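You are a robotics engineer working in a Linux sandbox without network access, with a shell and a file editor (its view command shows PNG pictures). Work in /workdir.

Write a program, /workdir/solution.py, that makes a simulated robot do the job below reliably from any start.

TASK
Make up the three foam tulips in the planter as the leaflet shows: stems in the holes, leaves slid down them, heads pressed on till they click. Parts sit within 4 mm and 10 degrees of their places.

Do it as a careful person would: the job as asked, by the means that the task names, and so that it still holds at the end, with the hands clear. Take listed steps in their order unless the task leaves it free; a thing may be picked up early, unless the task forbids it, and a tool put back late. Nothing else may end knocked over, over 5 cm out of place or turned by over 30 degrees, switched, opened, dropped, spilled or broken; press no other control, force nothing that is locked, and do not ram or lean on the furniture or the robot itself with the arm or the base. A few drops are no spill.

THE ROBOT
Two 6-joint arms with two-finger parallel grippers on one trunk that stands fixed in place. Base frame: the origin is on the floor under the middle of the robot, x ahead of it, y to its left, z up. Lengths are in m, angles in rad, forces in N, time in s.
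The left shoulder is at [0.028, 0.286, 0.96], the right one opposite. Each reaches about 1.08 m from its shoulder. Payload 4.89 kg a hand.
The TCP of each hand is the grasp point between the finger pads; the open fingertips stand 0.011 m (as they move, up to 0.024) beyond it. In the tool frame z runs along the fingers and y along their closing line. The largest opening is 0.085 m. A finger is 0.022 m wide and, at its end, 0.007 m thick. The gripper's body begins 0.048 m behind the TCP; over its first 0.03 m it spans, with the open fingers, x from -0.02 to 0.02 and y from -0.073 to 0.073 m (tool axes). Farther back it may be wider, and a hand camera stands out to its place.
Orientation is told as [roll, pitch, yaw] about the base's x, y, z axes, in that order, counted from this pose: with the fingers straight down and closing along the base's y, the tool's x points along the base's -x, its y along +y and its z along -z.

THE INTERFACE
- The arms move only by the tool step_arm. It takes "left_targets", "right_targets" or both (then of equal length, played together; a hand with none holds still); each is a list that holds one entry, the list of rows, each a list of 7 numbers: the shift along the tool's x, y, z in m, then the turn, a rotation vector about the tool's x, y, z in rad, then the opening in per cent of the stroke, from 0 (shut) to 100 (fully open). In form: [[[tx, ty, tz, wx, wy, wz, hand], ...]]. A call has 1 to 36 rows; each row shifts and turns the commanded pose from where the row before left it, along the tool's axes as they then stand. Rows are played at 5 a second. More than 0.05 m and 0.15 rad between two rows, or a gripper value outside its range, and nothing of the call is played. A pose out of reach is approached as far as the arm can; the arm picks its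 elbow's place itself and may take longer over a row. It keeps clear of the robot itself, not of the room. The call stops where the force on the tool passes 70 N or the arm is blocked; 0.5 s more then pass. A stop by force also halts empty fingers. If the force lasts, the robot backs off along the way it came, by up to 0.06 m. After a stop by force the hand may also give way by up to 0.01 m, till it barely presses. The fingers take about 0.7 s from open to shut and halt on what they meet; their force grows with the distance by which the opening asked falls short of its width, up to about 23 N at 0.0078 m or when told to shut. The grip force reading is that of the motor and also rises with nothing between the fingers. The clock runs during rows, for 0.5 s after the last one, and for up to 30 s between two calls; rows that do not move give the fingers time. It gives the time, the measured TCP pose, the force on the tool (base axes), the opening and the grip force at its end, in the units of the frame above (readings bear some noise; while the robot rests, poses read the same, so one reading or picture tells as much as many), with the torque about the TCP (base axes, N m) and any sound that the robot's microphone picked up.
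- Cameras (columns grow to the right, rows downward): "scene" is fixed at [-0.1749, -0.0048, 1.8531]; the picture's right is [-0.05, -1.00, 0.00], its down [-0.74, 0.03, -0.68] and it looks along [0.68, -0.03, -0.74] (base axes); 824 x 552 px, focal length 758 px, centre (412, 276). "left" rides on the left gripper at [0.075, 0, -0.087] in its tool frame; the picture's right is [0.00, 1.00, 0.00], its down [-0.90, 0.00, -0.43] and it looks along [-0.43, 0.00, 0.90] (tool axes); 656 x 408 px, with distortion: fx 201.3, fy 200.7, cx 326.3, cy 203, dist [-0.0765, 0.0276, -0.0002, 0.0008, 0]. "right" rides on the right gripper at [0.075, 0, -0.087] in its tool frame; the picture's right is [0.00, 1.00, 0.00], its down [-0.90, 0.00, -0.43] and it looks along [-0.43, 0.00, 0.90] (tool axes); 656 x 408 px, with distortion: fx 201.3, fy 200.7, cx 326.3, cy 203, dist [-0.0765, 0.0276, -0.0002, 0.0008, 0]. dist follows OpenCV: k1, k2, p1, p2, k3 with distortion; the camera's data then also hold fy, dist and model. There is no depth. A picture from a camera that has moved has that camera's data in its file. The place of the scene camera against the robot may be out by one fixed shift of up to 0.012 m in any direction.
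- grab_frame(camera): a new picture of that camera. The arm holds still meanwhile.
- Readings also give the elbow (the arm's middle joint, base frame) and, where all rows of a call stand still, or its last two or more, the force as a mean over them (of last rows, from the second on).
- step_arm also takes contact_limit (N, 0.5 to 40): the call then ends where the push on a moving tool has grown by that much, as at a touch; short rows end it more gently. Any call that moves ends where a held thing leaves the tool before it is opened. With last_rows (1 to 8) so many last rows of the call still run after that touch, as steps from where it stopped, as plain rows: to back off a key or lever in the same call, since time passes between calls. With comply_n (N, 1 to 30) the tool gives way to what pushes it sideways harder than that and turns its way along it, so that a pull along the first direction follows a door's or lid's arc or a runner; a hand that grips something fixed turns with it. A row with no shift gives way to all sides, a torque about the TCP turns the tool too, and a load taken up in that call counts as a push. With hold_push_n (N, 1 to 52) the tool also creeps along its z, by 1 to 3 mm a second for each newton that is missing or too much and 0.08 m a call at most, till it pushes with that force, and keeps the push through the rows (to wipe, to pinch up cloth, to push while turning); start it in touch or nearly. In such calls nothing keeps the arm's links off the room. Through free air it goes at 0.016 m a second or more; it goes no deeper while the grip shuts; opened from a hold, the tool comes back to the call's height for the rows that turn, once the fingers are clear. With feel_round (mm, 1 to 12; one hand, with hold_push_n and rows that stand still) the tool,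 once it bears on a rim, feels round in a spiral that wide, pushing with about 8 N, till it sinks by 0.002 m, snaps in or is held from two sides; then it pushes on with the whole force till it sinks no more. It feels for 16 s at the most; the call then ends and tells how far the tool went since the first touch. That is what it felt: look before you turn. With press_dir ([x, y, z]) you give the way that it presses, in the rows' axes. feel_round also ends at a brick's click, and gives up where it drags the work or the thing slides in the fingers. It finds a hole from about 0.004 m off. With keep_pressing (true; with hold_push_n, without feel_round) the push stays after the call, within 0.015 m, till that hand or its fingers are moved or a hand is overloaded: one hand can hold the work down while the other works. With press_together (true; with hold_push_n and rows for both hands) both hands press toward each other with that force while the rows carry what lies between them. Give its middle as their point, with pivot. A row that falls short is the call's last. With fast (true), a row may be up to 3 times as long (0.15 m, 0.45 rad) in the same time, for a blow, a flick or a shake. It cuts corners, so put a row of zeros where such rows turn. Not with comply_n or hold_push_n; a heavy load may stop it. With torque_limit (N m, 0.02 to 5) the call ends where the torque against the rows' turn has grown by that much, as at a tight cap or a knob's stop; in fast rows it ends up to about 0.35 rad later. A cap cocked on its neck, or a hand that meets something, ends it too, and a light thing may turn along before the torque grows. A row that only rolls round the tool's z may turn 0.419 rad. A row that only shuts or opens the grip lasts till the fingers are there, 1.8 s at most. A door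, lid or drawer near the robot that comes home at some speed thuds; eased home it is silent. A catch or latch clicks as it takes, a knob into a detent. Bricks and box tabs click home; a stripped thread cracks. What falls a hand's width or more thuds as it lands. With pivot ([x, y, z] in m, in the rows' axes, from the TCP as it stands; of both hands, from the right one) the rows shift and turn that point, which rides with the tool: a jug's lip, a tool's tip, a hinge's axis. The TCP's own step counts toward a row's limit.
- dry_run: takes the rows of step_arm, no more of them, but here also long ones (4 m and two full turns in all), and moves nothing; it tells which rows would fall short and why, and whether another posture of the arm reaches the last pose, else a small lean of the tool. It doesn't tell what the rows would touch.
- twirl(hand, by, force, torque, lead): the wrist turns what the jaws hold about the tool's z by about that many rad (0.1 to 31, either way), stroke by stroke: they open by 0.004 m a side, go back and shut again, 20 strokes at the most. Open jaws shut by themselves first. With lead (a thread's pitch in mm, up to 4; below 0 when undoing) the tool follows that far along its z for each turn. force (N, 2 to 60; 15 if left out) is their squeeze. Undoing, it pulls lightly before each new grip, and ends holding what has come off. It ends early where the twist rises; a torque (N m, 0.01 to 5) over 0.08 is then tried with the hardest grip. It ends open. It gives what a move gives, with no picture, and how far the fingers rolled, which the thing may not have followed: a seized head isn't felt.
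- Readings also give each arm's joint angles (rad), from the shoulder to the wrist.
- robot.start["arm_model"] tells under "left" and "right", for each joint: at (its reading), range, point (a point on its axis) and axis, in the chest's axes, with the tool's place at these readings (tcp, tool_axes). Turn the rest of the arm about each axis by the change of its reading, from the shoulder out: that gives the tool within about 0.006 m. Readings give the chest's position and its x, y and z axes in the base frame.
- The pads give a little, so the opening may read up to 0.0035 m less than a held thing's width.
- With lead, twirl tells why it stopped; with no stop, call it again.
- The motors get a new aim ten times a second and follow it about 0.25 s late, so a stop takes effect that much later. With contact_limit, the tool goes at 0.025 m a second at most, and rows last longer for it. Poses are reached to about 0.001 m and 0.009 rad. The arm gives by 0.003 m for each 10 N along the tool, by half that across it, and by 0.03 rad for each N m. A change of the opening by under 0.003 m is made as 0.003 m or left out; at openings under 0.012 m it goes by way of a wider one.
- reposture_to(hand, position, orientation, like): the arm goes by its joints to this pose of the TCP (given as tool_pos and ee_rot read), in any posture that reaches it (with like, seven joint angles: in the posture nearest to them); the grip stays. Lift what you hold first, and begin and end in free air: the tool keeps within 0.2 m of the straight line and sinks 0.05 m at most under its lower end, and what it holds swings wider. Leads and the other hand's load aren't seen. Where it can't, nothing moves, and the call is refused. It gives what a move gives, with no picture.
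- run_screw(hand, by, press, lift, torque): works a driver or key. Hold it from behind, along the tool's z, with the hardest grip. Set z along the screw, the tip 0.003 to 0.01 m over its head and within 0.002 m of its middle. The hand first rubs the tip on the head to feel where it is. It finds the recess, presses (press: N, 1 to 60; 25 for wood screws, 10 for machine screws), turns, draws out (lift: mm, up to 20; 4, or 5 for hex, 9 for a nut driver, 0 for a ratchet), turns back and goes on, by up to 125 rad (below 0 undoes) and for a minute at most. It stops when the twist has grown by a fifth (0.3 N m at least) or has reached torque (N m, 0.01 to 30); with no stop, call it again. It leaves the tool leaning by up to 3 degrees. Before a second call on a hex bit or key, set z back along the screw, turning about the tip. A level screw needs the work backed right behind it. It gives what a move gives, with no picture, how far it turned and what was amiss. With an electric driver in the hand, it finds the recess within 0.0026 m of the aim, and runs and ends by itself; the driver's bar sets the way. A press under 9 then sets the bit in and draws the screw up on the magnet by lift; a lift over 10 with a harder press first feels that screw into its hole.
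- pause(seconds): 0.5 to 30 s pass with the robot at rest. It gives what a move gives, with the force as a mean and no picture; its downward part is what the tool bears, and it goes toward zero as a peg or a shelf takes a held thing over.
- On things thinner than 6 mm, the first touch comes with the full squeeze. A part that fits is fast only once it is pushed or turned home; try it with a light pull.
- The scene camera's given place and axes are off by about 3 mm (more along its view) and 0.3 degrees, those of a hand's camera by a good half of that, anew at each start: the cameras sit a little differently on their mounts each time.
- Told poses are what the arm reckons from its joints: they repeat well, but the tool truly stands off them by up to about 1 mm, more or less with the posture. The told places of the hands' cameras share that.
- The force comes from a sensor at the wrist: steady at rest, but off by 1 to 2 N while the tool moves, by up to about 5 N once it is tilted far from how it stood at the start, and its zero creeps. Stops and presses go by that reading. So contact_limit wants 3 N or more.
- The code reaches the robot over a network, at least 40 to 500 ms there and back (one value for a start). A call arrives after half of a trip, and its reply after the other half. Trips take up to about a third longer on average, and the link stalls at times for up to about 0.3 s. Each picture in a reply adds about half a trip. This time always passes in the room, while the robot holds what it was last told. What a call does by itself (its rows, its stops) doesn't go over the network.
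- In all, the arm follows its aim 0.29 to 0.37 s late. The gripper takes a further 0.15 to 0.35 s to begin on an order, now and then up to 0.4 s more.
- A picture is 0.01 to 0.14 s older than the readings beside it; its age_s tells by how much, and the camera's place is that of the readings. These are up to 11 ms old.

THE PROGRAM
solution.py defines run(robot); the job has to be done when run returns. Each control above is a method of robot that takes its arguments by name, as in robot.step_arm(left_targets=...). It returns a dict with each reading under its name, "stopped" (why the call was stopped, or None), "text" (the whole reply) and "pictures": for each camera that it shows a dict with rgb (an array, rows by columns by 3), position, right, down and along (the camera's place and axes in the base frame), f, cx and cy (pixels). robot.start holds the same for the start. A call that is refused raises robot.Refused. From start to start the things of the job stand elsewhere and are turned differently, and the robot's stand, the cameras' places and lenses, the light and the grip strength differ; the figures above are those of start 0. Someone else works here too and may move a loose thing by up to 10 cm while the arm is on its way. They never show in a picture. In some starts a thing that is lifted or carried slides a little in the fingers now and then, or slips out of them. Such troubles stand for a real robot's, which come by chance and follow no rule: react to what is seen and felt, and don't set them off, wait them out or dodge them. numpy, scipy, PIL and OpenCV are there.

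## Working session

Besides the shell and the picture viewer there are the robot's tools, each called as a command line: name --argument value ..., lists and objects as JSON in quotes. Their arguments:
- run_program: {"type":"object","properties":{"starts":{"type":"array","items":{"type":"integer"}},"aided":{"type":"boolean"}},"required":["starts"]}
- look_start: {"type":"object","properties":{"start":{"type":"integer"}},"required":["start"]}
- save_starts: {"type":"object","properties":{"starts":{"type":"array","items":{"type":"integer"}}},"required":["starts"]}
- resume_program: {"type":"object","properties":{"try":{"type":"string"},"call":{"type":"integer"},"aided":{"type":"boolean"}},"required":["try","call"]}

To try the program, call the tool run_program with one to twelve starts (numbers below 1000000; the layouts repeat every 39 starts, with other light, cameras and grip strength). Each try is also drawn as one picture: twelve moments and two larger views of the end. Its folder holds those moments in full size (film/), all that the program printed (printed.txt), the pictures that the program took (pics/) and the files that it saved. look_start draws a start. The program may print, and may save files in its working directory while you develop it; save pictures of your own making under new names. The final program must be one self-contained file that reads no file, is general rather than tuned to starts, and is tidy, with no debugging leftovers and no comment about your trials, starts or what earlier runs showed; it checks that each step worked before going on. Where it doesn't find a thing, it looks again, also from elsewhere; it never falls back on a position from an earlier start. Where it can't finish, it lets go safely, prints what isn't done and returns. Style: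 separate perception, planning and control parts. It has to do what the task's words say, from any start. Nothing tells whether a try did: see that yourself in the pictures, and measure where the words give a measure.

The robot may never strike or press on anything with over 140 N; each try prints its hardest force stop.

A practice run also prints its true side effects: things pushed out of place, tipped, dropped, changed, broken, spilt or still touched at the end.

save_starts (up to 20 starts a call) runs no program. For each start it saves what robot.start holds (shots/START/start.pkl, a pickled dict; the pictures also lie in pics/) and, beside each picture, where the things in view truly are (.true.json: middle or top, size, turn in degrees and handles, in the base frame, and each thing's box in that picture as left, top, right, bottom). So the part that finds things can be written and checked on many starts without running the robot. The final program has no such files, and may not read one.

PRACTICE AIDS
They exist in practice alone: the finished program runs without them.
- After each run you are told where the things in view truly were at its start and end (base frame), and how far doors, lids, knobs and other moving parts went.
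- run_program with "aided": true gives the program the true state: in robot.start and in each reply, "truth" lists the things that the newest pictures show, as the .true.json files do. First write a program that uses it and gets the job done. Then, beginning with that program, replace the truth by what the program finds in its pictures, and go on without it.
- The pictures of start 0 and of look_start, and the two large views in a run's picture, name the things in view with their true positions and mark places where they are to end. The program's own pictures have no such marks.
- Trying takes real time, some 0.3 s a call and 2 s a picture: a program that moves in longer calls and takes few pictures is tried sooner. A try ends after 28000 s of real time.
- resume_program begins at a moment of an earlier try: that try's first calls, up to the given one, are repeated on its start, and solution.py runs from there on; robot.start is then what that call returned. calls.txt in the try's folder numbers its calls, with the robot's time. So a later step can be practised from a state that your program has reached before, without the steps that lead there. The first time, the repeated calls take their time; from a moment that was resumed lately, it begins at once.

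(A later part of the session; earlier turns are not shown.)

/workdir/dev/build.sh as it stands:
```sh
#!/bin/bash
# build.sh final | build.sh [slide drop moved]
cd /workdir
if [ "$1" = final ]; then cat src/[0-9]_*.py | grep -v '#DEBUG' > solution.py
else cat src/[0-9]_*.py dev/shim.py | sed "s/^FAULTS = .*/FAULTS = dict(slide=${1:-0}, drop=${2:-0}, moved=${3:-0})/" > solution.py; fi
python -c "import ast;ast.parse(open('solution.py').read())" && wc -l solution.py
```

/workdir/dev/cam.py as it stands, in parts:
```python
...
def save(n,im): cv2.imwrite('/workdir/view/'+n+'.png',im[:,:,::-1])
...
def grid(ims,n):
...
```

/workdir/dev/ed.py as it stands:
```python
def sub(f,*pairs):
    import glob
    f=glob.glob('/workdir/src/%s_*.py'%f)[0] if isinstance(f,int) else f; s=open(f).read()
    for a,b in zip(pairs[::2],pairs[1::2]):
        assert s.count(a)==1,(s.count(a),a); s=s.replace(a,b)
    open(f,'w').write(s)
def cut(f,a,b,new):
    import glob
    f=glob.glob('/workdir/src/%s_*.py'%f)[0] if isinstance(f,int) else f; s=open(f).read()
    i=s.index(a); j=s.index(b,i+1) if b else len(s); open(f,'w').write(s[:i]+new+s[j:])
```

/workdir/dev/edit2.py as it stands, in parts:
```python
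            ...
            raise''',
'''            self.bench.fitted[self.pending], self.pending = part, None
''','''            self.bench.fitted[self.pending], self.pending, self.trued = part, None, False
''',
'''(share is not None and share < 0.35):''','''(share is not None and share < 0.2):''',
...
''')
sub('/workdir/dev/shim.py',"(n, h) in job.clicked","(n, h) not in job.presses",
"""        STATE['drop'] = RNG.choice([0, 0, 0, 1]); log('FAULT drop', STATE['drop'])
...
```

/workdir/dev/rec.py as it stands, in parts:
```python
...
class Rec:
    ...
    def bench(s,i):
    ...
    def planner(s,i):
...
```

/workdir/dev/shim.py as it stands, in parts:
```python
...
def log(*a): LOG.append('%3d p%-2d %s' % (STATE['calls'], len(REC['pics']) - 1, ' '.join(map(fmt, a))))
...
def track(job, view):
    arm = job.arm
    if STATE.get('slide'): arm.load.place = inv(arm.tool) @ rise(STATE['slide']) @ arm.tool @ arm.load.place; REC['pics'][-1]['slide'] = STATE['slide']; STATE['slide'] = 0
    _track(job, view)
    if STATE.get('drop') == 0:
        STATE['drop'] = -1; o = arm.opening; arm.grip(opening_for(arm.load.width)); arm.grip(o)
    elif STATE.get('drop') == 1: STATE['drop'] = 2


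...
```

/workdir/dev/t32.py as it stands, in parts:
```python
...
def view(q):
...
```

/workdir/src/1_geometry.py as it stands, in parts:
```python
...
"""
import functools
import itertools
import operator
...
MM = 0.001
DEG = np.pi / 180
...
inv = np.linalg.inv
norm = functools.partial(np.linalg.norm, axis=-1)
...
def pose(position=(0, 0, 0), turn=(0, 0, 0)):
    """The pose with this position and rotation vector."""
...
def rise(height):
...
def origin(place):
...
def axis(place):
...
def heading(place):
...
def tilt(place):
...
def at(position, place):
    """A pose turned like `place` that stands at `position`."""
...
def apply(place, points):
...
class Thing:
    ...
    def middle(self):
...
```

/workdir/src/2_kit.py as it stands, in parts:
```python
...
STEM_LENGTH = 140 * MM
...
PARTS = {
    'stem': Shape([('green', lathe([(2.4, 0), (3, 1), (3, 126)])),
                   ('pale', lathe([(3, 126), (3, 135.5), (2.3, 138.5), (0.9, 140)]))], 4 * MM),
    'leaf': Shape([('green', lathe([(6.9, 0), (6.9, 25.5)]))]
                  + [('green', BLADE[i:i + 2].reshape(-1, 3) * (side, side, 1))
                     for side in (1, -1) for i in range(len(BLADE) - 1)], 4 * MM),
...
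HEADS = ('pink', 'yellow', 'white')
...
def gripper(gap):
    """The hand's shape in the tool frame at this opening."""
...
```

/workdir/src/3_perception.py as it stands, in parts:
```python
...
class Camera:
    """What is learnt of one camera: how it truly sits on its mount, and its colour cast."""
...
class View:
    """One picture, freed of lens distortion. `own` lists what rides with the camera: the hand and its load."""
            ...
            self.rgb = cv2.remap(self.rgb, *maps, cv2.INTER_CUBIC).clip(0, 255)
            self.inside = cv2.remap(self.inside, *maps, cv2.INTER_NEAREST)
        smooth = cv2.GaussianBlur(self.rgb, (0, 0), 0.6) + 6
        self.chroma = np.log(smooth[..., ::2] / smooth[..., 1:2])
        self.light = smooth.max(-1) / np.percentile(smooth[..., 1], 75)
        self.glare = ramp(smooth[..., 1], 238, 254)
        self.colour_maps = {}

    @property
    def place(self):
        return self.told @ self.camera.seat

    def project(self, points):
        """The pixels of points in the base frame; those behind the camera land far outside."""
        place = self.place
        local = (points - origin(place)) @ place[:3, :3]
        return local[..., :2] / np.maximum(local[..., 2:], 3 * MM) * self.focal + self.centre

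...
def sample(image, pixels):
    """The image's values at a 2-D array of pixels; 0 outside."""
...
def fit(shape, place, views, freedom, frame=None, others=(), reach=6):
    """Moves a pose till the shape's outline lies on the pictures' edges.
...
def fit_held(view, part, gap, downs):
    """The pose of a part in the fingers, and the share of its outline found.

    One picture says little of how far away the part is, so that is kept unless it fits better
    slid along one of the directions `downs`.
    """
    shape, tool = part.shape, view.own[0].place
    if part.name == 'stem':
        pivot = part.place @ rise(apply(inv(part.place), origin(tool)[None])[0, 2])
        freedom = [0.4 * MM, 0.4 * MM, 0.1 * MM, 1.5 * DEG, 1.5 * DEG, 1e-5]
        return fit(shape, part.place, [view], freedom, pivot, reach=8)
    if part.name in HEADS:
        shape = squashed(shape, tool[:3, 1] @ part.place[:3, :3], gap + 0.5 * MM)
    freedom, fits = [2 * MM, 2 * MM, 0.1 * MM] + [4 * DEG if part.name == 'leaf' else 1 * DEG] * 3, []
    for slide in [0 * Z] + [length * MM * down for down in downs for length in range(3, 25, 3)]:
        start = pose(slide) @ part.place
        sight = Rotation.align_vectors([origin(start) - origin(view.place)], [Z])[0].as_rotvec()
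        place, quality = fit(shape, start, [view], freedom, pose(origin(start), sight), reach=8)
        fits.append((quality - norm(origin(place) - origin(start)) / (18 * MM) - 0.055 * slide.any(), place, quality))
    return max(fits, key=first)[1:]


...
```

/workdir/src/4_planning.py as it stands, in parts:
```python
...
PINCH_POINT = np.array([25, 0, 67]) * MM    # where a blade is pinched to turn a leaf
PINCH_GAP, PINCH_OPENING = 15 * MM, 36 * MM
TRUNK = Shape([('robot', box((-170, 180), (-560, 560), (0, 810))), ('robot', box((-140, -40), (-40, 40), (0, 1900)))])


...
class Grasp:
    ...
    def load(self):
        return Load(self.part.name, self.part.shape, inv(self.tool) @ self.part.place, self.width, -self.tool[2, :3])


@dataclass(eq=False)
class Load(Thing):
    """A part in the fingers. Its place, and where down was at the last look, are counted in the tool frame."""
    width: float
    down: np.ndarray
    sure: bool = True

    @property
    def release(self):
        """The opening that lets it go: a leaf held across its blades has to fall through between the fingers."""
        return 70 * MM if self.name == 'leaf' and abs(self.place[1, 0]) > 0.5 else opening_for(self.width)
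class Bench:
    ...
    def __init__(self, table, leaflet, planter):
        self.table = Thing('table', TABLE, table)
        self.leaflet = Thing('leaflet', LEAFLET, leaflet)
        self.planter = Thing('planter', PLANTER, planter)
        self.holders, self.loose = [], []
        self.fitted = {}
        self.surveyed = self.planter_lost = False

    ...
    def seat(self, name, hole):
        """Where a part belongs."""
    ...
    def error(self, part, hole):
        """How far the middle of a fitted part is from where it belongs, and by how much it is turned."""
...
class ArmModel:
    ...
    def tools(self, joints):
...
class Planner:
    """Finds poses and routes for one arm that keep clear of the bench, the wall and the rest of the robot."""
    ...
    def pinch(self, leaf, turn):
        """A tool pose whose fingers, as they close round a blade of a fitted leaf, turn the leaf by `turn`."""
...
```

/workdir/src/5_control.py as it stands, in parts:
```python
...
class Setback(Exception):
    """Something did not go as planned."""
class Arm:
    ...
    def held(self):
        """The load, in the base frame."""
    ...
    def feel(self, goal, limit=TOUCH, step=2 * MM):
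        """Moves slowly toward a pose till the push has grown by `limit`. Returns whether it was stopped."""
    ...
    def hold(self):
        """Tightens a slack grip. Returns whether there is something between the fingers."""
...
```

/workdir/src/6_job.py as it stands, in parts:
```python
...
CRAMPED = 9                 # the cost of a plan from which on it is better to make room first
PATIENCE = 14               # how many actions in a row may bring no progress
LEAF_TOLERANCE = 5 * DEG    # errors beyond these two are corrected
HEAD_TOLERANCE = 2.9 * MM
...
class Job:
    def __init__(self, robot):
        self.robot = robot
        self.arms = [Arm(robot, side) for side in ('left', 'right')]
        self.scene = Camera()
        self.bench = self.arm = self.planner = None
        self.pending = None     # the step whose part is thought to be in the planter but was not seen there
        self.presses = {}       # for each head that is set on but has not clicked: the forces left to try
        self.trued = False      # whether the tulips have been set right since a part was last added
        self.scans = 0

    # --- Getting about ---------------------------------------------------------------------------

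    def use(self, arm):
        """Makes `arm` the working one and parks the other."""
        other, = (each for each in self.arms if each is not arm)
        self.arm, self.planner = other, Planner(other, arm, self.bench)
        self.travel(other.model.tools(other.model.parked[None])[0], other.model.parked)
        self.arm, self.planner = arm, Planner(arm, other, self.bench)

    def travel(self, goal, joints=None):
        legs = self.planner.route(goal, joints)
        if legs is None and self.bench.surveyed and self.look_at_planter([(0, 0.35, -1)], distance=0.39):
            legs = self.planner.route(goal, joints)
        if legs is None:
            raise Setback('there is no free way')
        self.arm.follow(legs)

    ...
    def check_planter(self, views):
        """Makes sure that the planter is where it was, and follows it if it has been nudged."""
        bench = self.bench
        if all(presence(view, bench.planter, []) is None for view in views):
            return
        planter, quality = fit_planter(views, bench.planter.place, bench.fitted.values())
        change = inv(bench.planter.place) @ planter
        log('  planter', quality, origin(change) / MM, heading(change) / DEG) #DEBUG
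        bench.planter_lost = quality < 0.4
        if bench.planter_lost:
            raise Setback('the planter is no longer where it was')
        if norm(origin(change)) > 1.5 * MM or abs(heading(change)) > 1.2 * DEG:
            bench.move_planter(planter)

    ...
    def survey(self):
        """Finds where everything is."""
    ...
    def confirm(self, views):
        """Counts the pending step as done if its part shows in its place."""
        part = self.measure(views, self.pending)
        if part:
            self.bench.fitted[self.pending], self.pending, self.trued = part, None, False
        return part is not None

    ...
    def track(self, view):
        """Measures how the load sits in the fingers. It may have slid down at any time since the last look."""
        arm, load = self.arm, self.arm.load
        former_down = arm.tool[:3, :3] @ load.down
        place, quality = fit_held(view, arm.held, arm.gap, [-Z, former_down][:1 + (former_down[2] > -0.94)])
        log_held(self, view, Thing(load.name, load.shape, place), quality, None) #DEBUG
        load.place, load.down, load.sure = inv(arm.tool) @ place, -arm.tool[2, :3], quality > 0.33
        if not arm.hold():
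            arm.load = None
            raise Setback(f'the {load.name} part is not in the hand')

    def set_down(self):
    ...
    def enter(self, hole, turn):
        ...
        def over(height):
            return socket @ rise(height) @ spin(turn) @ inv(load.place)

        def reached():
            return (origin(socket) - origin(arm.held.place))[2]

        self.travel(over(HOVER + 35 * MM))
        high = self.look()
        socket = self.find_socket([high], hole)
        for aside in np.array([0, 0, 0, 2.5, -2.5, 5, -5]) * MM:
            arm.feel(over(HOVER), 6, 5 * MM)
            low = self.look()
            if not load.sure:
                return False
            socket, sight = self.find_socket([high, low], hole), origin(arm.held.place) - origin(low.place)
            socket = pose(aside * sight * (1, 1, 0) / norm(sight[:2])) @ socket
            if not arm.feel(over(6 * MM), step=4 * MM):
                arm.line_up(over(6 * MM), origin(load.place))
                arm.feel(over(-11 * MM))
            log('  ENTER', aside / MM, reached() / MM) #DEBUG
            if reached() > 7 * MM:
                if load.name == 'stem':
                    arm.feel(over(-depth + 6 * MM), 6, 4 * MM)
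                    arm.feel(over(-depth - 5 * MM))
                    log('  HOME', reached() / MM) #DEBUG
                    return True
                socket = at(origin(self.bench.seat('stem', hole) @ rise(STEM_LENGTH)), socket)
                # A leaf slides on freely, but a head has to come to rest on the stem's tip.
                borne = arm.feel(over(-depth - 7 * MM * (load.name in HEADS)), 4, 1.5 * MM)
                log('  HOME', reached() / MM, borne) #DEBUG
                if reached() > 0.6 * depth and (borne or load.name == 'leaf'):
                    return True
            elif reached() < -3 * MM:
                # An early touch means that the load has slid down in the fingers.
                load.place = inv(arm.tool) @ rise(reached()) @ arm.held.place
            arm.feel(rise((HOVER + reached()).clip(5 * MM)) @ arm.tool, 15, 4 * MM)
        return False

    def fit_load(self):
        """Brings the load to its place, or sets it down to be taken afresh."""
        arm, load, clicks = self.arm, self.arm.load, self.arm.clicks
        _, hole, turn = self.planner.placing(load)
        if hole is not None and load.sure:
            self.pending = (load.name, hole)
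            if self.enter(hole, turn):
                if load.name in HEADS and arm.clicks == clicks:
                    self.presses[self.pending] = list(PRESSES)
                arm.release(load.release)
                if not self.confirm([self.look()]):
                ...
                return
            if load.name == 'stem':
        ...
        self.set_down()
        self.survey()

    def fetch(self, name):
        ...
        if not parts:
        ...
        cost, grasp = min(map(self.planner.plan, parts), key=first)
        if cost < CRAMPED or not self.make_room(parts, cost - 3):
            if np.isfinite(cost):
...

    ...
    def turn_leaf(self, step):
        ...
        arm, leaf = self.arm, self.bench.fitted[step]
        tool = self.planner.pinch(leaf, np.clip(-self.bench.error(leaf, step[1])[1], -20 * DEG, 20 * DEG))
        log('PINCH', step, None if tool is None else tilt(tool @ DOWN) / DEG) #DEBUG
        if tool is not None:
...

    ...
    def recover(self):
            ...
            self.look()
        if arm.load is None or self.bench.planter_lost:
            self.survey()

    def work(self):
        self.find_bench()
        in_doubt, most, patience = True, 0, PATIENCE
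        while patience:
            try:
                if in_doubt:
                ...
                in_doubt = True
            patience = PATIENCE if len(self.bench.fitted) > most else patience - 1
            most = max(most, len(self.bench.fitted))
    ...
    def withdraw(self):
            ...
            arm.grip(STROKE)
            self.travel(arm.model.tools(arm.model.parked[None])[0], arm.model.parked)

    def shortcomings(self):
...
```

View /workdir/view/a.png

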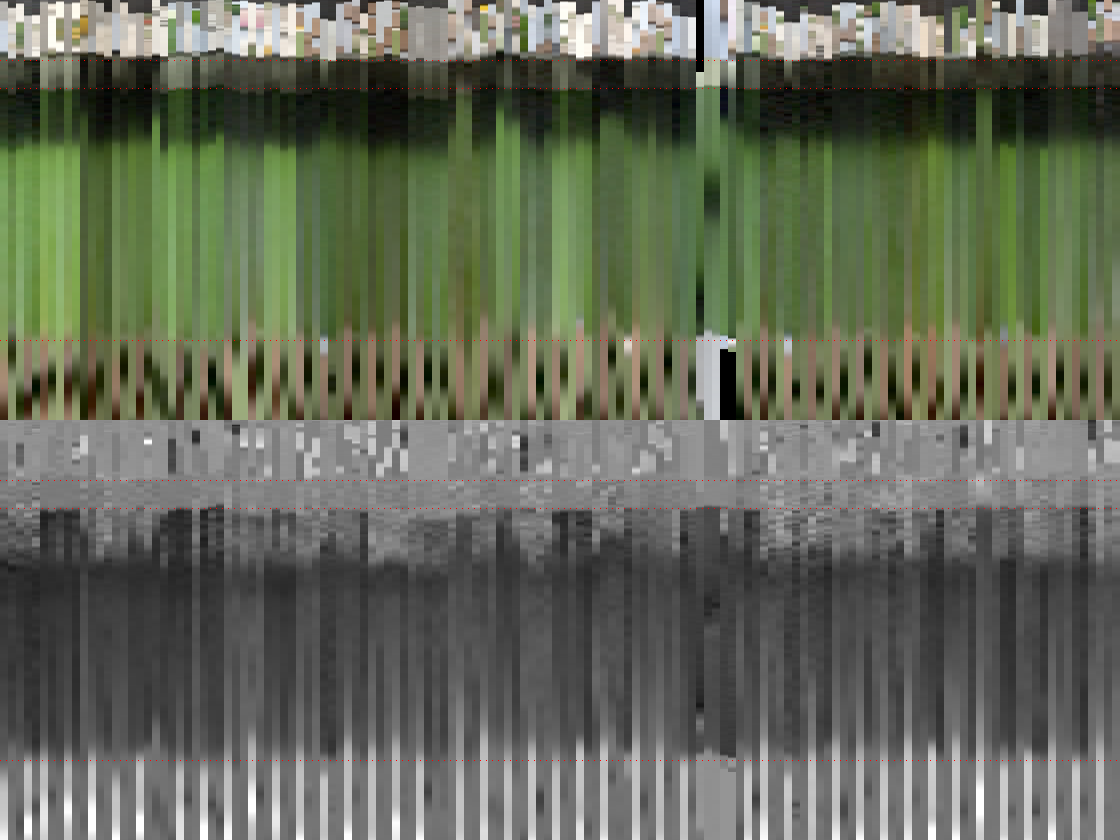

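```bash
cd /workdir/dev; cat > t33.py <<'EOF'
from rec import *
from t32 import S, view
def stem_slide(view, stem, dbg=False):
    side = np.cross(axis(stem), np.cross(origin(view.place) - origin(stem), axis(stem)))
    heights = np.arange(80, 152, 0.5) * MM
    line = view.project(apply(stem, np.outer(heights, Z)) + 3 * MM * side / norm(side))[None]
    level = np.log(sample(view.rgb, line)[0] @ (1, 0, 1) + 16)
    step = np.convolve(level, [1] * 5 + [0] * 3 + [-1] * 5, 'same') / 5
    slides = np.arange(-8, 36, 0.5) * MM
    border, tip = [np.interp(height - slides, heights, step) for height in (126 * MM, 141.5 * MM)]
    score = np.tanh(border / 0.4) + 0.6 * np.tanh(tip / 0.8)
    if dbg: return slides, border, tip, score
    return slides[score.argmax()], score.max()
if __name__=='__main__':
    rng=np.random.default_rng(0); E=[]
    for q in S:
        v=view(q); P=q['held']; P=pose(axis(P)*((origin(q['true'])-origin(P))@axis(P)))@P
        inhand=116-1e3*apply(inv(P),origin(q['tool'])[None])[0,2]
        for s in (0,rng.uniform(0,25)*MM):
            f,sc=stem_slide(v,P@rise(s)); E.append((f-s,sc))
            if abs(f-s)>2.5*MM or sc<.8: print(q['id'],'tcp below 116 by %.0f'%inhand,'tilt %.0f'%(tilt(P)/DEG),'s %.1f found %.1f score %.2f'%(s/MM,f/MM,sc))
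    E=np.array(E); print(np.percentile(E[:,0]/MM,[0,2,10,50,90,98,100]),np.percentile(E[:,1],[0,2,10,50]))
EOF
python t33.py
```

```text
011_start1:25 tcp below 116 by -6 tilt 2 s 20.3 found 3.5 score 1.53
011_start2:25 tcp below 116 by -7 tilt 0 s 18.2 found -1.0 score 1.52
011_start3:19 tcp below 116 by -22 tilt 1 s 0.0 found -1.5 score 0.75
011_start3:19 tcp below 116 by -22 tilt 1 s 10.6 found -7.0 score 1.01
011_start3:20 tcp below 116 by -22 tilt 1 s 0.0 found 1.0 score 0.66
011_start3:20 tcp below 116 by -22 tilt 1 s 0.7 found 1.5 score 0.65
011_start3:21 tcp below 116 by -22 tilt 4 s 0.0 found 1.0 score 0.54
011_start3:21 tcp below 116 by -22 tilt 4 s 3.1 found -7.0 score 0.55
011_start3:25 tcp below 116 by -7 tilt 1 s 16.2 found -1.0 score 1.16
011_start3:26 tcp below 116 by -7 tilt 0 s 0.0 found -3.0 score 0.98
011_start3:26 tcp below 116 by -7 tilt 0 s 15.4 found -4.0 score 0.98
011_start3:29 tcp below 116 by -7 tilt 1 s 9.6 found -7.0 score 1.00
011_start4:19 tcp below 116 by -7 tilt 1 s 0.0 found -4.5 score 1.50
011_start4:19 tcp below 116 by -7 tilt 1 s 17.1 found 12.5 score 1.50
011_start4:29 tcp below 116 by -7 tilt 1 s 13.1 found -2.5 score 1.01
011_start4:30 tcp below 116 by -6 tilt 1 s 7.8 found -7.0 score 1.23
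011_start4:31 tcp below 116 by -7 tilt 0 s 12.1 found 0.0 score 1.13
011_start6:26 tcp below 116 by -6 tilt 1 s 0.0 found 3.0 score 0.88
011_start6:26 tcp below 116 by -6 tilt 1 s 14.9 found 18.0 score 0.88
011_start7:29 tcp below 116 by -8 tilt 2 s 0.0 found -3.5 score 1.33
011_start7:29 tcp below 116 by -8 tilt 2 s 1.5 found -2.0 score 1.31
011_start7:30 tcp below 116 by -9 tilt 1 s 0.0 found -3.5 score 1.45
011_start7:30 tcp below 116 by -9 tilt 1 s 8.4 found 5.0 score 1.46
011_start7:31 tcp below 116 by -9 tilt 0 s 0.0 found -3.0 score 1.45
011_start7:31 tcp below 116 by -9 tilt 0 s 3.8 found 0.5 score 1.44
011_start8:14 tcp below 116 by -7 tilt 1 s 19.9 found 0.5 score 1.51
011_start8:19 tcp below 116 by -7 tilt 1 s 10.1 found -6.0 score 1.44
012_start0:18 tcp below 116 by -7 tilt 1 s 24.9 found 6.5 score 1.23
012_start0:19 tcp below 116 by -8 tilt 0 s 23.7 found 5.0 score 1.32
012_start0:20 tcp below 116 by -7 tilt 1 s 0.0 found 4.0 score 1.21
012_start0:20 tcp below 116 by -7 tilt 1 s 11.5 found -5.0 score 1.24
012_start24:24 tcp below 116 by -7 tilt 1 s 23.2 found 8.5 score 1.55
012_start3:13 tcp below 116 by -7 tilt 1 s 0.0 found -6.5 score 0.68
012_start3:13 tcp below 116 by -7 tilt 1 s 0.4 found -6.0 score 0.69
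012_start3:14 tcp below 116 by -7 tilt 0 s 0.0 found 3.0 score 0.93
012_start3:14 tcp below 116 by -7 tilt 0 s 21.6 found 8.5 score 1.00
012_start3:20 tcp below 116 by -7 tilt 1 s 24.3 found 11.0 score 1.31
012_start3:23 tcp below 116 by -8 tilt 0 s 22.2 found 10.0 score 1.21
012_start3:24 tcp below 116 by -8 tilt 0 s 20.6 found 6.5 score 1.55
012_start6:14 tcp below 116 by -6 tilt 0 s 0.0 found 4.5 score 1.18
012_start6:14 tcp below 116 by -6 tilt 0 s 20.0 found 24.5 score 1.18
012_start6:15 tcp below 116 by -7 tilt 0 s 0.0 found 3.5 score 1.24
012_start6:15 tcp below 116 by -7 tilt 0 s 23.1 found 27.0 score 1.23
012_start6:18 tcp below 116 by -6 tilt 1 s 0.0 found 3.0 score 1.20
012_start6:18 tcp below 116 by -6 tilt 1 s 6.7 found 9.5 score 1.22
012_start6:19 tcp below 116 by -7 tilt 0 s 0.0 found 4.0 score 1.27
012_start6:19 tcp below 116 by -7 tilt 0 s 13.5 found 17.5 score 1.27
012_start6:20 tcp below 116 by -6 tilt 1 s 0.0 found 4.5 score 1.26
012_start6:20 tcp below 116 by -6 tilt 1 s 11.1 found 15.5 score 1.27
012_start6:23 tcp below 116 by -7 tilt 1 s 0.0 found 4.0 score 1.26
012_start6:23 tcp below 116 by -7 tilt 1 s 23.3 found 27.5 score 1.24
012_start6:24 tcp below 116 by -7 tilt 1 s 0.0 found 4.5 score 1.27
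012_start6:24 tcp below 116 by -7 tilt 1 s 1.0 found 5.5 score 1.27
012_start6:25 tcp below 116 by -6 tilt 0 s 0.0 found 5.0 score 1.24
012_start6:25 tcp below 116 by -6 tilt 0 s 18.3 found 23.0 score 1.23
012_start6:26 tcp below 116 by -7 tilt 0 s 0.0 found 5.0 score 1.25
012_start6:26 tcp below 116 by -7 tilt 0 s 15.4 found 20.0 score 1.26
013_start14:14 tcp below 116 by -14 tilt 0 s 18.0 found -7.0 score 1.36
013_start14:18 tcp below 116 by -32 tilt 1 s 0.0 found 3.0 score 1.20
013_start14:18 tcp below 116 by -32 tilt 1 s 18.9 found 22.0 score 1.20
013_start14:19 tcp below 116 by -32 tilt 0 s 0.0 found 4.0 score 0.90
013_start14:19 tcp below 116 by -32 tilt 0 s 12.8 found -2.0 score 1.42
013_start14:20 tcp below 116 by -32 tilt 0 s 0.0 found 3.5 score 1.28
013_start14:20 tcp below 116 by -32 tilt 0 s 23.2 found 26.5 score 1.29
013_start20:14 tcp below 116 by -6 tilt 1 s 10.8 found -4.5 score 1.24
013_start20:15 tcp below 116 by -6 tilt 1 s 24.2 found 8.0 score 1.40
013_start21:23 tcp below 116 by -12 tilt 1 s 10.3 found -3.5 score 1.47
013_start21:25 tcp below 116 by -12 tilt 0 s 15.7 found 3.5 score 1.39
013_start39:14 tcp below 116 by -8 tilt 1 s 10.4 found 13.0 score 1.03
013_start39:15 tcp below 116 by -8 tilt 0 s 20.7 found 7.0 score 1.32
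013_start39:19 tcp below 116 by -19 tilt 2 s 9.1 found -7.0 score 1.24
013_start39:22 tcp below 116 by -19 tilt 2 s 6.8 found -6.0 score 1.01
013_start9:19 tcp below 116 by -14 tilt 0 s 12.2 found -6.0 score 1.29
014_start100:114 tcp below 116 by -4 tilt 0 s 0.0 found -4.0 score 1.25
014_start100:114 tcp below 116 by -4 tilt 0 s 3.5 found -0.5 score 1.25
014_start101:23 tcp below 116 by -28 tilt 1 s 0.0 found -3.0 score 1.12
014_start101:23 tcp below 116 by -28 tilt 1 s 14.5 found 11.5 score 1.13
014_start78:15 tcp below 116 by -5 tilt 0 s 13.1 found 1.0 score 1.30
014_start88:18 tcp below 116 by -6 tilt 0 s 16.8 found 4.0 score 1.33
014_start88:24 tcp below 116 by -5 tilt 1 s 0.0 found 3.0 score 1.09
014_start88:24 tcp below 116 by -5 tilt 1 s 24.1 found 27.5 score 1.09
014_start89:20 tcp below 116 by -7 tilt 0 s 18.1 found 2.0 score 1.35
014_start90:15 tcp below 116 by -7 tilt 0 s 0.0 found -3.5 score 1.16
014_start90:15 tcp below 116 by -7 tilt 0 s 19.1 found 0.0 score 1.32
014_start90:25 tcp below 116 by -6 tilt 0 s 15.9 found 0.5 score 1.29
014_start94:15 tcp below 116 by -30 tilt 2 s 16.4 found -2.0 score 1.31
014_start95:20 tcp below 116 by -6 tilt 0 s 17.7 found 0.5 score 1.31
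014_start95:23 tcp below 116 by -6 tilt 1 s 19.7 found 6.0 score 1.02
014_start97:18 tcp below 116 by -6 tilt 3 s 20.5 found -1.5 score 1.36
[-24.98 -17.2   -2.11   0.15   2.     4.02   5.  ] [0.54 0.85 1.07 1.35]
```

```bash
cd /workdir/dev; cat > t33.py <<'EOF'
from rec import *
from t32 import S, view
def stem_slide(view, stem, a=.3, b=.4, c=.8, dbg=False):
    side = np.cross(axis(stem), np.cross(origin(view.place) - origin(stem), axis(stem)))
    heights = np.arange(70, 156, 0.5) * MM
    line = view.project(apply(stem, np.outer(heights, Z)) + 3 * MM * side / norm(side))[None]
    level = np.log(sample(view.rgb, line)[0] @ (1, 0, 1) + 16)
    step = np.tanh(np.convolve(level, [1] * 5 + [0] * 3 + [-1] * 5, 'valid') / 5 / a)
    slides = np.arange(-8, 36, 0.5) * MM
    def at_(values,height): return np.interp(height*MM - slides, heights[6:-6], values)
    score = at_(step,126)+b*at_(step,141.5)-c*at_(np.maximum.accumulate(step),119)
    return slides[score.argmax()], score.max()
if __name__=='__main__':
  V=[]
  for q in S:
    v=view(q); P=q['held']; e=origin(q['true'])-origin(P); P=pose(axis(P)*(e@axis(P)))@P; V.append((q,v,P,e@q['tool'][:3,0]))
  for par in [(.3,.4,.8),(.3,.4,1),(.4,.4,1),(.5,.5,1),(.3,.2,1),(.2,.3,1),(.5,.3,1.5),(.8,.3,2),(.4,.4,1.2)]:
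    rng=np.random.default_rng(0); E=[]
    for q,v,P,ex in V:
        inhand=116-1e3*apply(inv(P),origin(q['tool'])[None])[0,2]
        for s in (0,rng.uniform(0,25)*MM):
            f,sc=stem_slide(v,P@rise(s),*par); E.append((f-s,sc))
            if par==(.4,.4,1.2) and abs(f-s)>3.5*MM: print(q['id'],'tcp below 116 by %.0f'%inhand,'ex %.1f'%(ex/MM),'s %.1f found %.1f score %.2f'%(s/MM,f/MM,sc))
    E=np.array(E); print(par,(abs(E[:,0])>6*MM).sum(),np.percentile(E[:,0]/MM,[0,2,10,50,90,98,100]),np.percentile(E[:,1],[0,2,10,50]))
EOF
python t33.py
```

```text
(0.3, 0.4, 0.8) 35 [-18.57  -3.    -1.49   0.5    3.28  16.49  22.23] [0.35 0.56 0.82 1.1 ]
(0.3, 0.4, 1) 61 [-18.57  -2.5   -1.06   0.51   8.5   17.5   22.23] [0.33 0.53 0.75 1.05]
(0.4, 0.4, 1) 30 [-18.57  -3.38  -1.4    0.5    3.    15.48  19.06] [0.34 0.49 0.72 1.01]
(0.5, 0.5, 1) 24 [-18.57  -4.11  -1.41   0.5    2.5    8.99  18.65] [0.39 0.57 0.75 1.06]
(0.3, 0.2, 1) 74 [-18.57  -2.63  -1.05   0.62  12.23  18.5   21.73] [0.14 0.39 0.57 0.87]
(0.2, 0.3, 1) 133 [-18.57  -2.5   -1.     1.    15.91  20.44  23.93] [0.21 0.48 0.66 0.97]
(0.5, 0.3, 1.5) 54 [-18.57  -2.88  -1.18   0.5    4.93  17.    21.73] [0.05 0.3  0.49 0.8 ]
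(0.8, 0.3, 2) 61 [-18.57 -13.21  -1.32   0.5    4.75  17.29  22.23] [-0.05  0.17  0.36  0.64]
011_start1:32 tcp below 116 by -6 ex -0.2 s 0.0 found 17.5 score 0.68
011_start3:19 tcp below 116 by -22 ex 1.3 s 10.6 found -8.0 score 0.82
011_start3:21 tcp below 116 by -22 ex -1.7 s 3.1 found -8.0 score 0.39
011_start3:24 tcp below 116 by -7 ex -0.4 s 16.8 found 32.0 score 0.92
011_start4:19 tcp below 116 by -7 ex 3.2 s 0.0 found -4.0 score 1.12
011_start4:19 tcp below 116 by -7 ex 3.2 s 17.1 found 13.0 score 1.13
011_start7:15 tcp below 116 by -6 ex -1.0 s 20.8 found 34.5 score 0.83
011_start7:29 tcp below 116 by -8 ex 3.0 s 1.5 found 15.0 score 0.78
012_start0:20 tcp below 116 by -7 ex 3.0 s 0.0 found 4.0 score 0.92
012_start0:20 tcp below 116 by -7 ex 3.0 s 11.5 found 15.5 score 0.92
012_start0:23 tcp below 116 by -6 ex 0.4 s 18.9 found 25.5 score 1.16
012_start24:14 tcp below 116 by -7 ex 0.9 s 0.0 found 16.5 score 0.59
012_start24:14 tcp below 116 by -7 ex 0.9 s 10.4 found 27.0 score 0.84
012_start3:13 tcp below 116 by -7 ex 2.6 s 0.0 found 20.0 score 0.34
012_start3:13 tcp below 116 by -7 ex 2.6 s 0.4 found 20.5 score 0.35
012_start3:14 tcp below 116 by -7 ex 3.3 s 0.0 found 19.0 score 0.57
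012_start6:14 tcp below 116 by -6 ex 3.1 s 0.0 found 4.5 score 0.74
012_start6:14 tcp below 116 by -6 ex 3.1 s 20.0 found 24.5 score 0.74
012_start6:15 tcp below 116 by -7 ex 3.6 s 0.0 found 4.0 score 0.81
012_start6:15 tcp below 116 by -7 ex 3.6 s 23.1 found 27.0 score 0.82
012_start6:19 tcp below 116 by -7 ex 3.1 s 0.0 found 4.0 score 1.08
012_start6:19 tcp below 116 by -7 ex 3.1 s 13.5 found 17.5 score 1.08
012_start6:20 tcp below 116 by -6 ex 3.4 s 0.0 found 4.5 score 0.89
012_start6:20 tcp below 116 by -6 ex 3.4 s 11.1 found 15.5 score 0.90
012_start6:23 tcp below 116 by -7 ex 3.3 s 0.0 found 4.5 score 1.16
012_start6:23 tcp below 116 by -7 ex 3.3 s 23.3 found 27.5 score 1.16
012_start6:24 tcp below 116 by -7 ex 4.1 s 0.0 found 5.0 score 1.05
012_start6:24 tcp below 116 by -7 ex 4.1 s 1.0 found 6.0 score 1.05
012_start6:25 tcp below 116 by -6 ex 3.9 s 0.0 found 5.0 score 0.97
012_start6:25 tcp below 116 by -6 ex 3.9 s 18.3 found 23.5 score 0.97
012_start6:26 tcp below 116 by -7 ex 3.3 s 0.0 found 5.0 score 1.05
012_start6:26 tcp below 116 by -7 ex 3.3 s 15.4 found 20.5 score 1.04
013_start14:19 tcp below 116 by -32 ex 2.3 s 0.0 found 4.5 score 0.53
013_start14:19 tcp below 116 by -32 ex 2.3 s 12.8 found -2.0 score 0.96
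013_start21:24 tcp below 116 by -12 ex -0.8 s 0.0 found 17.0 score 0.86
013_start21:24 tcp below 116 by -12 ex -0.8 s 20.5 found 35.5 score 0.65
013_start21:25 tcp below 116 by -12 ex -1.5 s 15.7 found 30.5 score 0.77
013_start29:13 tcp below 116 by -6 ex 2.2 s 0.0 found 17.0 score 0.89
013_start39:19 tcp below 116 by -19 ex 0.1 s 9.1 found -8.0 score 0.79
014_start100:15 tcp below 116 by -6 ex 0.5 s 12.8 found 35.0 score 0.74
014_start101:20 tcp below 116 by -7 ex 1.1 s 0.0 found 16.5 score 1.00
014_start101:20 tcp below 116 by -7 ex 1.1 s 14.0 found 30.5 score 1.18
014_start78:13 tcp below 116 by -5 ex -0.9 s 0.0 found 18.5 score 0.52
014_start78:13 tcp below 116 by -5 ex -0.9 s 4.9 found 23.5 score 0.81
014_start78:14 tcp below 116 by -5 ex -0.4 s 13.2 found 30.5 score 0.87
014_start88:13 tcp below 116 by -6 ex -0.3 s 14.7 found 28.5 score 0.79
014_start88:15 tcp below 116 by -6 ex 0.5 s 4.7 found 20.5 score 0.55
014_start88:20 tcp below 116 by -5 ex 1.9 s 14.4 found 33.5 score 0.84
014_start88:24 tcp below 116 by -5 ex -0.4 s 0.0 found 9.0 score 0.86
014_start88:24 tcp below 116 by -5 ex -0.4 s 24.1 found 33.5 score 1.11
014_start90:14 tcp below 116 by -7 ex -0.1 s 0.0 found 10.5 score 0.75
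014_start90:14 tcp below 116 by -7 ex -0.1 s 22.8 found 33.0 score 0.75
014_start90:15 tcp below 116 by -7 ex 1.0 s 0.0 found -4.0 score 0.59
014_start90:15 tcp below 116 by -7 ex 1.0 s 19.1 found 35.5 score 1.01
014_start91:24 tcp below 116 by -6 ex 2.3 s 19.7 found 34.0 score 0.97
014_start93:15 tcp below 116 by -7 ex -0.9 s 20.2 found 35.5 score 0.96
014_start97:13 tcp below 116 by -7 ex -0.3 s 21.3 found 33.5 score 1.09
014_start97:15 tcp below 116 by -7 ex 1.0 s 17.6 found 33.5 score 1.02
014_start97:18 tcp below 116 by -6 ex 0.4 s 0.0 found 14.5 score 0.83
014_start97:18 tcp below 116 by -6 ex 0.4 s 20.5 found 35.0 score 1.46
014_start97:23 tcp below 116 by -6 ex -0.0 s 0.0 found 15.5 score 0.72
014_start97:23 tcp below 116 by -6 ex -0.0 s 10.6 found 26.0 score 0.73
(0.4, 0.4, 1.2) 40 [-18.57  -2.72  -1.25   0.5    3.5   16.61  22.23] [0.23 0.47 0.66 0.98]
```

```bash
cd /workdir/dev; cat > t34.py <<'EOF'
from rec import *
from t32 import S, view
ids='011_start1:32 011_start3:19 011_start3:21 012_start24:14 012_start3:13 013_start14:18 013_start14:19 013_start21:24 013_start29:13 013_start39:19 014_start101:20 014_start101:23 014_start78:13 014_start88:24 014_start90:14 014_start97:18 014_start97:23 014_start94:15 014_start100:114 014_start90:15'.split()
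ims=[]
for q in S:
    if q['id'] not in ids: continue
    v=view(q); P=q['held']; e=origin(q['true'])-origin(P); stem=pose(axis(P)*(e@axis(P)))@P
    side = np.cross(axis(stem), np.cross(origin(v.place) - origin(stem), axis(stem)))
    heights = np.arange(70, 180, 0.5) * MM
    line = v.project(apply(stem, np.outer(heights, Z)) + 3 * MM * side / norm(side))[None]
    rgb=sample(v.rgb,line)[0]; im=np.full((200,330,3),255,np.uint8)
    for h in (126,141.5): cv2.line(im,(int((h-70)*3),0),(int((h-70)*3),200),(160,160,160))
    for k,c in enumerate([(255,0,0),(0,160,0),(0,0,255)]):
        cv2.polylines(im,[np.column_stack([(heights/MM-70)*3,195-50*np.log((rgb[:,k]+6)/6)]).astype(np.int32)],False,c)
    cv2.putText(im,q['id'],(4,14),0,.45,(0,0,0),1); ims.append(im)
C.save('a',C.grid(ims,4))
EOF
python t34.py
```

```text
(no output)
```

View /workdir/view/a.png

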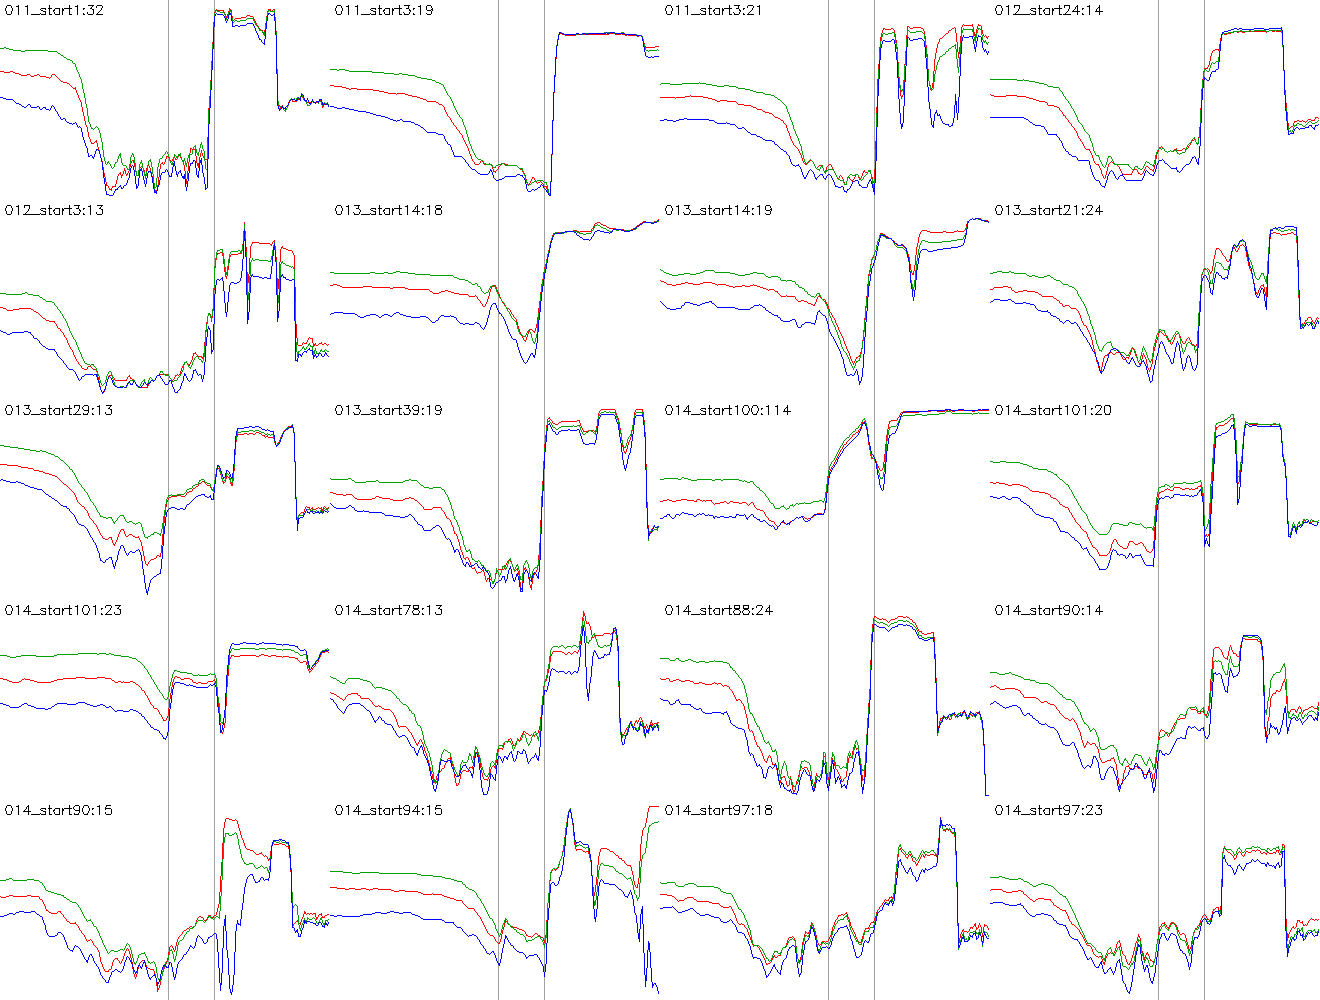

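```bash
cd /workdir/dev; cat > t35.py <<'EOF'
from rec import *
import multiprocessing as mp
S=[q for q in pickle.load(open('held.pkl','rb')) if q['name']=='leaf']
def view(q):
    q=dict(q); q['rgb']=cv2.imdecode(q['png'],1); cam=Camera(); cam.seat=q['seat']; cam.cast=q['cast']
    return View(q,cam,[Thing('hand',gripper(q['gap']),q['tool'])])
def one(k):
    q=S[k]; v=view(q); rng=np.random.default_rng(k); name=q['name']; out=[]
    for s in (0,-rng.uniform(5,9)*MM):
        prior=pose(rng.normal(size=3)*.7*MM)@rise(s)@q['true']; shape=PARTS[name]
        play=4*DEG; fits=[]
        for slide in np.arange(-9,25,3)*MM:
            start=rise(-slide)@prior
            frame=pose(origin(start),Rotation.align_vectors([origin(start)-origin(v.place)],[Z])[0].as_rotvec())
            place,quality=fit(shape,start,[v],[2*MM,2*MM,.1*MM,play,play,play],frame,reach=8)
            fits.append((slide,quality,norm(origin(place)-origin(start)),*(origin(place)-origin(q['true']))))
        out.append((k,s,np.array(fits),q['id']))
    return out
if __name__=='__main__':
    with mp.Pool(2) as p: res=sum(p.map(one,range(len(S))),[])
    for up in (0,1):
      for pen in (.055,.08):
        for sl in (0,1):
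            E=[]
            for k,s,f,id in res:
                if (s<0)!=sl: continue
                r=f[:,1]-f[:,2]/.018-pen*(abs(f[:,0])>1e-4)-(1-up)*(f[:,0]<-1e-4); b=f[r.argmax()]; E.append((np.hypot(b[3],b[4])*1e3,abs(b[5])*1e3,b[1]))
            E=np.array(E); print('up',up,pen,'slid',sl,len(E),'lat',np.percentile(E[:,0],[50,90,98,100]),'z',np.percentile(E[:,1],[50,90,98,100]))
EOF
time python t35.py; grep -h 'ENTER' ../runs/014_*/log.txt | awk '{print $4, ($5>7?"in":($5<-3?"early":"rim"))}' | sort | uniq -c
```

```text
up 0 0.055 slid 0 265 lat [1.15 1.87 2.43 2.7 ] z [0.69 1.57 3.07 6.75]
up 0 0.055 slid 1 265 lat [2.88 4.24 4.74 5.63] z [ 5.44  7.05  8.31 18.91]
up 0 0.08 slid 0 265 lat [1.16 1.87 2.43 3.14] z [0.64 1.43 1.99 6.75]
up 0 0.08 slid 1 265 lat [2.88 4.24 4.74 5.63] z [ 5.44  7.05  8.31 18.91]
up 1 0.055 slid 0 265 lat [1.14 1.93 2.48 3.06] z [0.76 1.98 4.28 6.75]
up 1 0.055 slid 1 265 lat [1.18 1.93 2.42 3.39] z [1.12 2.79 5.12 6.99]
up 1 0.08 slid 0 265 lat [1.16 1.87 2.48 3.14] z [0.71 1.57 3.89 6.75]
up 1 0.08 slid 1 265 lat [1.2  1.93 2.42 3.39] z [1.14 3.3  5.79 7.99]
     13 -2.50 rim
     13 -5.00 rim
      1 0.00 early
    102 0.00 in
     43 0.00 rim
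      2 2.50 in
     13 2.50 rim
     13 5.00 rim
real	1m51.441s
user	3m20.167s
sys	0m0.568s
```

```bash
cd /workdir/dev; cat > e5.py <<'EOF'
from ed import *
sub(1,"import functools\n","import contextlib\nimport functools\n")
sub(3,"for down in downs for length in range(3, 25, 3)]:","for down in downs for length in range(-9, 25, 3) if length]:",
"""    slid along one of the directions `downs`.
""","""    slid along one of the directions `downs`. How far a stem has slid does not show and has to be felt.
""")
cut(4,"@dataclass(eq=False)\nclass Load","    @property\n    def release",'''@dataclass(eq=False)
class Load(Thing):
    """A part in the fingers. Its poses, and where down was at the last look, are counted in the tool frame."""
    width: float
    down: np.ndarray
    expected: np.ndarray    # where to look for it next
    sure: bool = True
    failures: int = 0

''')
sub(4,"""        return Load(self.part.name, self.part.shape, inv(self.tool) @ self.part.place, self.width, -self.tool[2, :3])
""","""        place = inv(self.tool) @ self.part.place
        return Load(self.part.name, self.part.shape, place, self.width, -self.tool[2, :3], place)
""","self.surveyed = self.planter_lost = False","self.surveyed = False")
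cut(6,"    def use(self, arm):","    def travel",'''    def use(self, arm):
        """Makes `arm` the working one and parks the other."""
        other, = (each for each in self.arms if each is not arm)
        self.arm, self.planner = other, Planner(other, arm, self.bench)
        self.park()
        self.arm, self.planner = arm, Planner(arm, other, self.bench)

    def park(self):
        """Takes the working arm as far out of the way as it can go."""
        model = self.arm.model
        with contextlib.suppress(Setback):
            self.travel(model.tools(model.parked[None])[0], model.parked)

''')
sub(6,"            self.travel(arm.model.tools(arm.model.parked[None])[0], arm.model.parked)\n","            self.park()\n",
"LEAF_TOLERANCE = 5 * DEG ","LEAF_TOLERANCE = 5.5 * DEG",
"        self.scans = 0\n","""        self.doubted = False    # whether the planter has been looked for anew since then
        self.idle = 0           # how many actions there have been since then
        self.scans = 0
""",
"""        bench.planter_lost = quality < 0.4
        if bench.planter_lost:
            raise Setback('the planter is no longer where it was')
        if norm(origin(change)) > 1.5 * MM or abs(heading(change)) > 1.2 * DEG:
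""","""        if quality < 0.62 and not self.doubted:
            self.doubted = True
            raise Setback('the planter may have been moved')
        if quality > 0.55 and (norm(origin(change)) > 1.5 * MM or abs(heading(change)) > 1.2 * DEG):
""",
"""            self.bench.fitted[self.pending], self.pending, self.trued = part, None, False
""","""            self.bench.fitted[self.pending], self.pending = part, None
            self.trued = self.doubted = False
""",
"""        place, quality = fit_held(view, arm.held, arm.gap, [-Z, former_down][:1 + (former_down[2] > -0.94)])
""","""        expected = Thing(load.name, load.shape, arm.tool @ load.expected)
        place, quality = fit_held(view, expected, arm.gap, [-Z, former_down][:1 + (former_down[2] > -0.94)])
""",
"""quality > 0.33
        if not arm.hold():""","""quality > 0.33
        # A stem's foot is easily taken for a hole or a shadow, so errors in its lean are not let add up.
        if load.name != 'stem':
            load.expected = load.place
        if not arm.hold():""",
"np.array([0, 0, 0, 2.5, -2.5, 5, -5]) * MM","np.array([0, 0, 2.5, -2.5, 0, 5, -5]) * MM",
"""                if load.name == 'stem':
                    arm.feel(over(-depth + 6 * MM), 6, 4 * MM)
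                    arm.feel(over(-depth - 5 * MM))
                    log('  HOME', reached() / MM) #DEBUG
                    return True
                socket = at(origin(self.bench.seat('stem', hole) @ rise(STEM_LENGTH)), socket)
                # A leaf slides on freely, but a head has to come to rest on the stem's tip.
                borne = arm.feel(over(-depth - 7 * MM * (load.name in HEADS)), 4, 1.5 * MM)
                log('  HOME', reached() / MM, borne) #DEBUG
                if reached() > 0.6 * depth and (borne or load.name == 'leaf'):
                    return True
""","""                if load.name == 'stem':
                    arm.feel(over(-depth + 6 * MM), 6, 4 * MM)
                else:
                    socket = at(origin(self.bench.seat('stem', hole) @ rise(STEM_LENGTH)), socket)
                # Stems and leaves slide home by themselves, but a head has to come to rest on the stem's tip.
                borne = arm.feel(over(-depth - 7 * MM * (load.name != 'leaf')), 4, 1.5 * MM)
                log('  HOME', reached() / MM, borne) #DEBUG
                if reached() > 0.6 * depth and (borne or load.name not in HEADS):
                    return True
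""",
"load.place = inv(arm.tool) @ rise(reached()) @ arm.held.place","load.place = load.expected = load.expected @ rise(reached())",
"""            if load.name == 'stem':
                raise Setback('the stem did not go in')
""","""            load.failures += 1
            if load.name == 'stem' and load.failures < 3:
                raise Setback('the stem did not go in')
""",
"if cost < CRAMPED or not","if cost < CRAMPED + 2 * self.idle or not",
"""        tool = self.planner.pinch(leaf, np.clip(-self.bench.error(leaf, step[1])[1], -20 * DEG, 20 * DEG))
""","""        wrong = self.bench.error(leaf, step[1])[1]
        tool = self.planner.pinch(leaf, -np.sign(wrong) * min(abs(wrong) + PINCH_PLAY, 22 * DEG))
""",
"""        if arm.load is None or self.bench.planter_lost:
            self.survey()
""","""        self.survey()
""",
"""        in_doubt, most, patience = True, 0, PATIENCE
        while patience:
""","""        in_doubt, most = True, 0
        while self.idle < PATIENCE:
""","patience = PATIENCE if len(self.bench.fitted) > most else patience - 1","self.idle = 0 if len(self.bench.fitted) > most else self.idle + 1")
sub(4,"PINCH_GAP, PINCH_OPENING = 15 * MM, 36 * MM\n","PINCH_GAP, PINCH_OPENING = 15 * MM, 36 * MM\nPINCH_PLAY = 3.5 * DEG   # by how much a pinched leaf lags behind the fingers\n")
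sub('/workdir/dev/shim.py',"arm.load.place = inv(arm.tool) @ rise(STATE['slide'])","arm.load.place = arm.load.expected = inv(arm.tool) @ rise(STATE['slide'])")
EOF
python e5.py && ./build.sh; grep -n "load.place\[" ../src/*.py
```

```text
2064 solution.py
../src/6_job.py:222:        arm.load.place[1, 3] = (inv(tool) @ part.place)[1, 3]
```

```bash
cd /workdir/dev; python - <<'EOF'
from ed import *
sub(6,"        arm.load.place[1, 3] = (inv(tool) @ part.place)[1, 3]\n","""        # As they close, the fingers draw the part to their middle.
        arm.load.place[1, 3] = arm.load.expected[1, 3] = (inv(tool) @ part.place)[1, 3]
""")
EOF
./build.sh
```

```text
2065 solution.py
```

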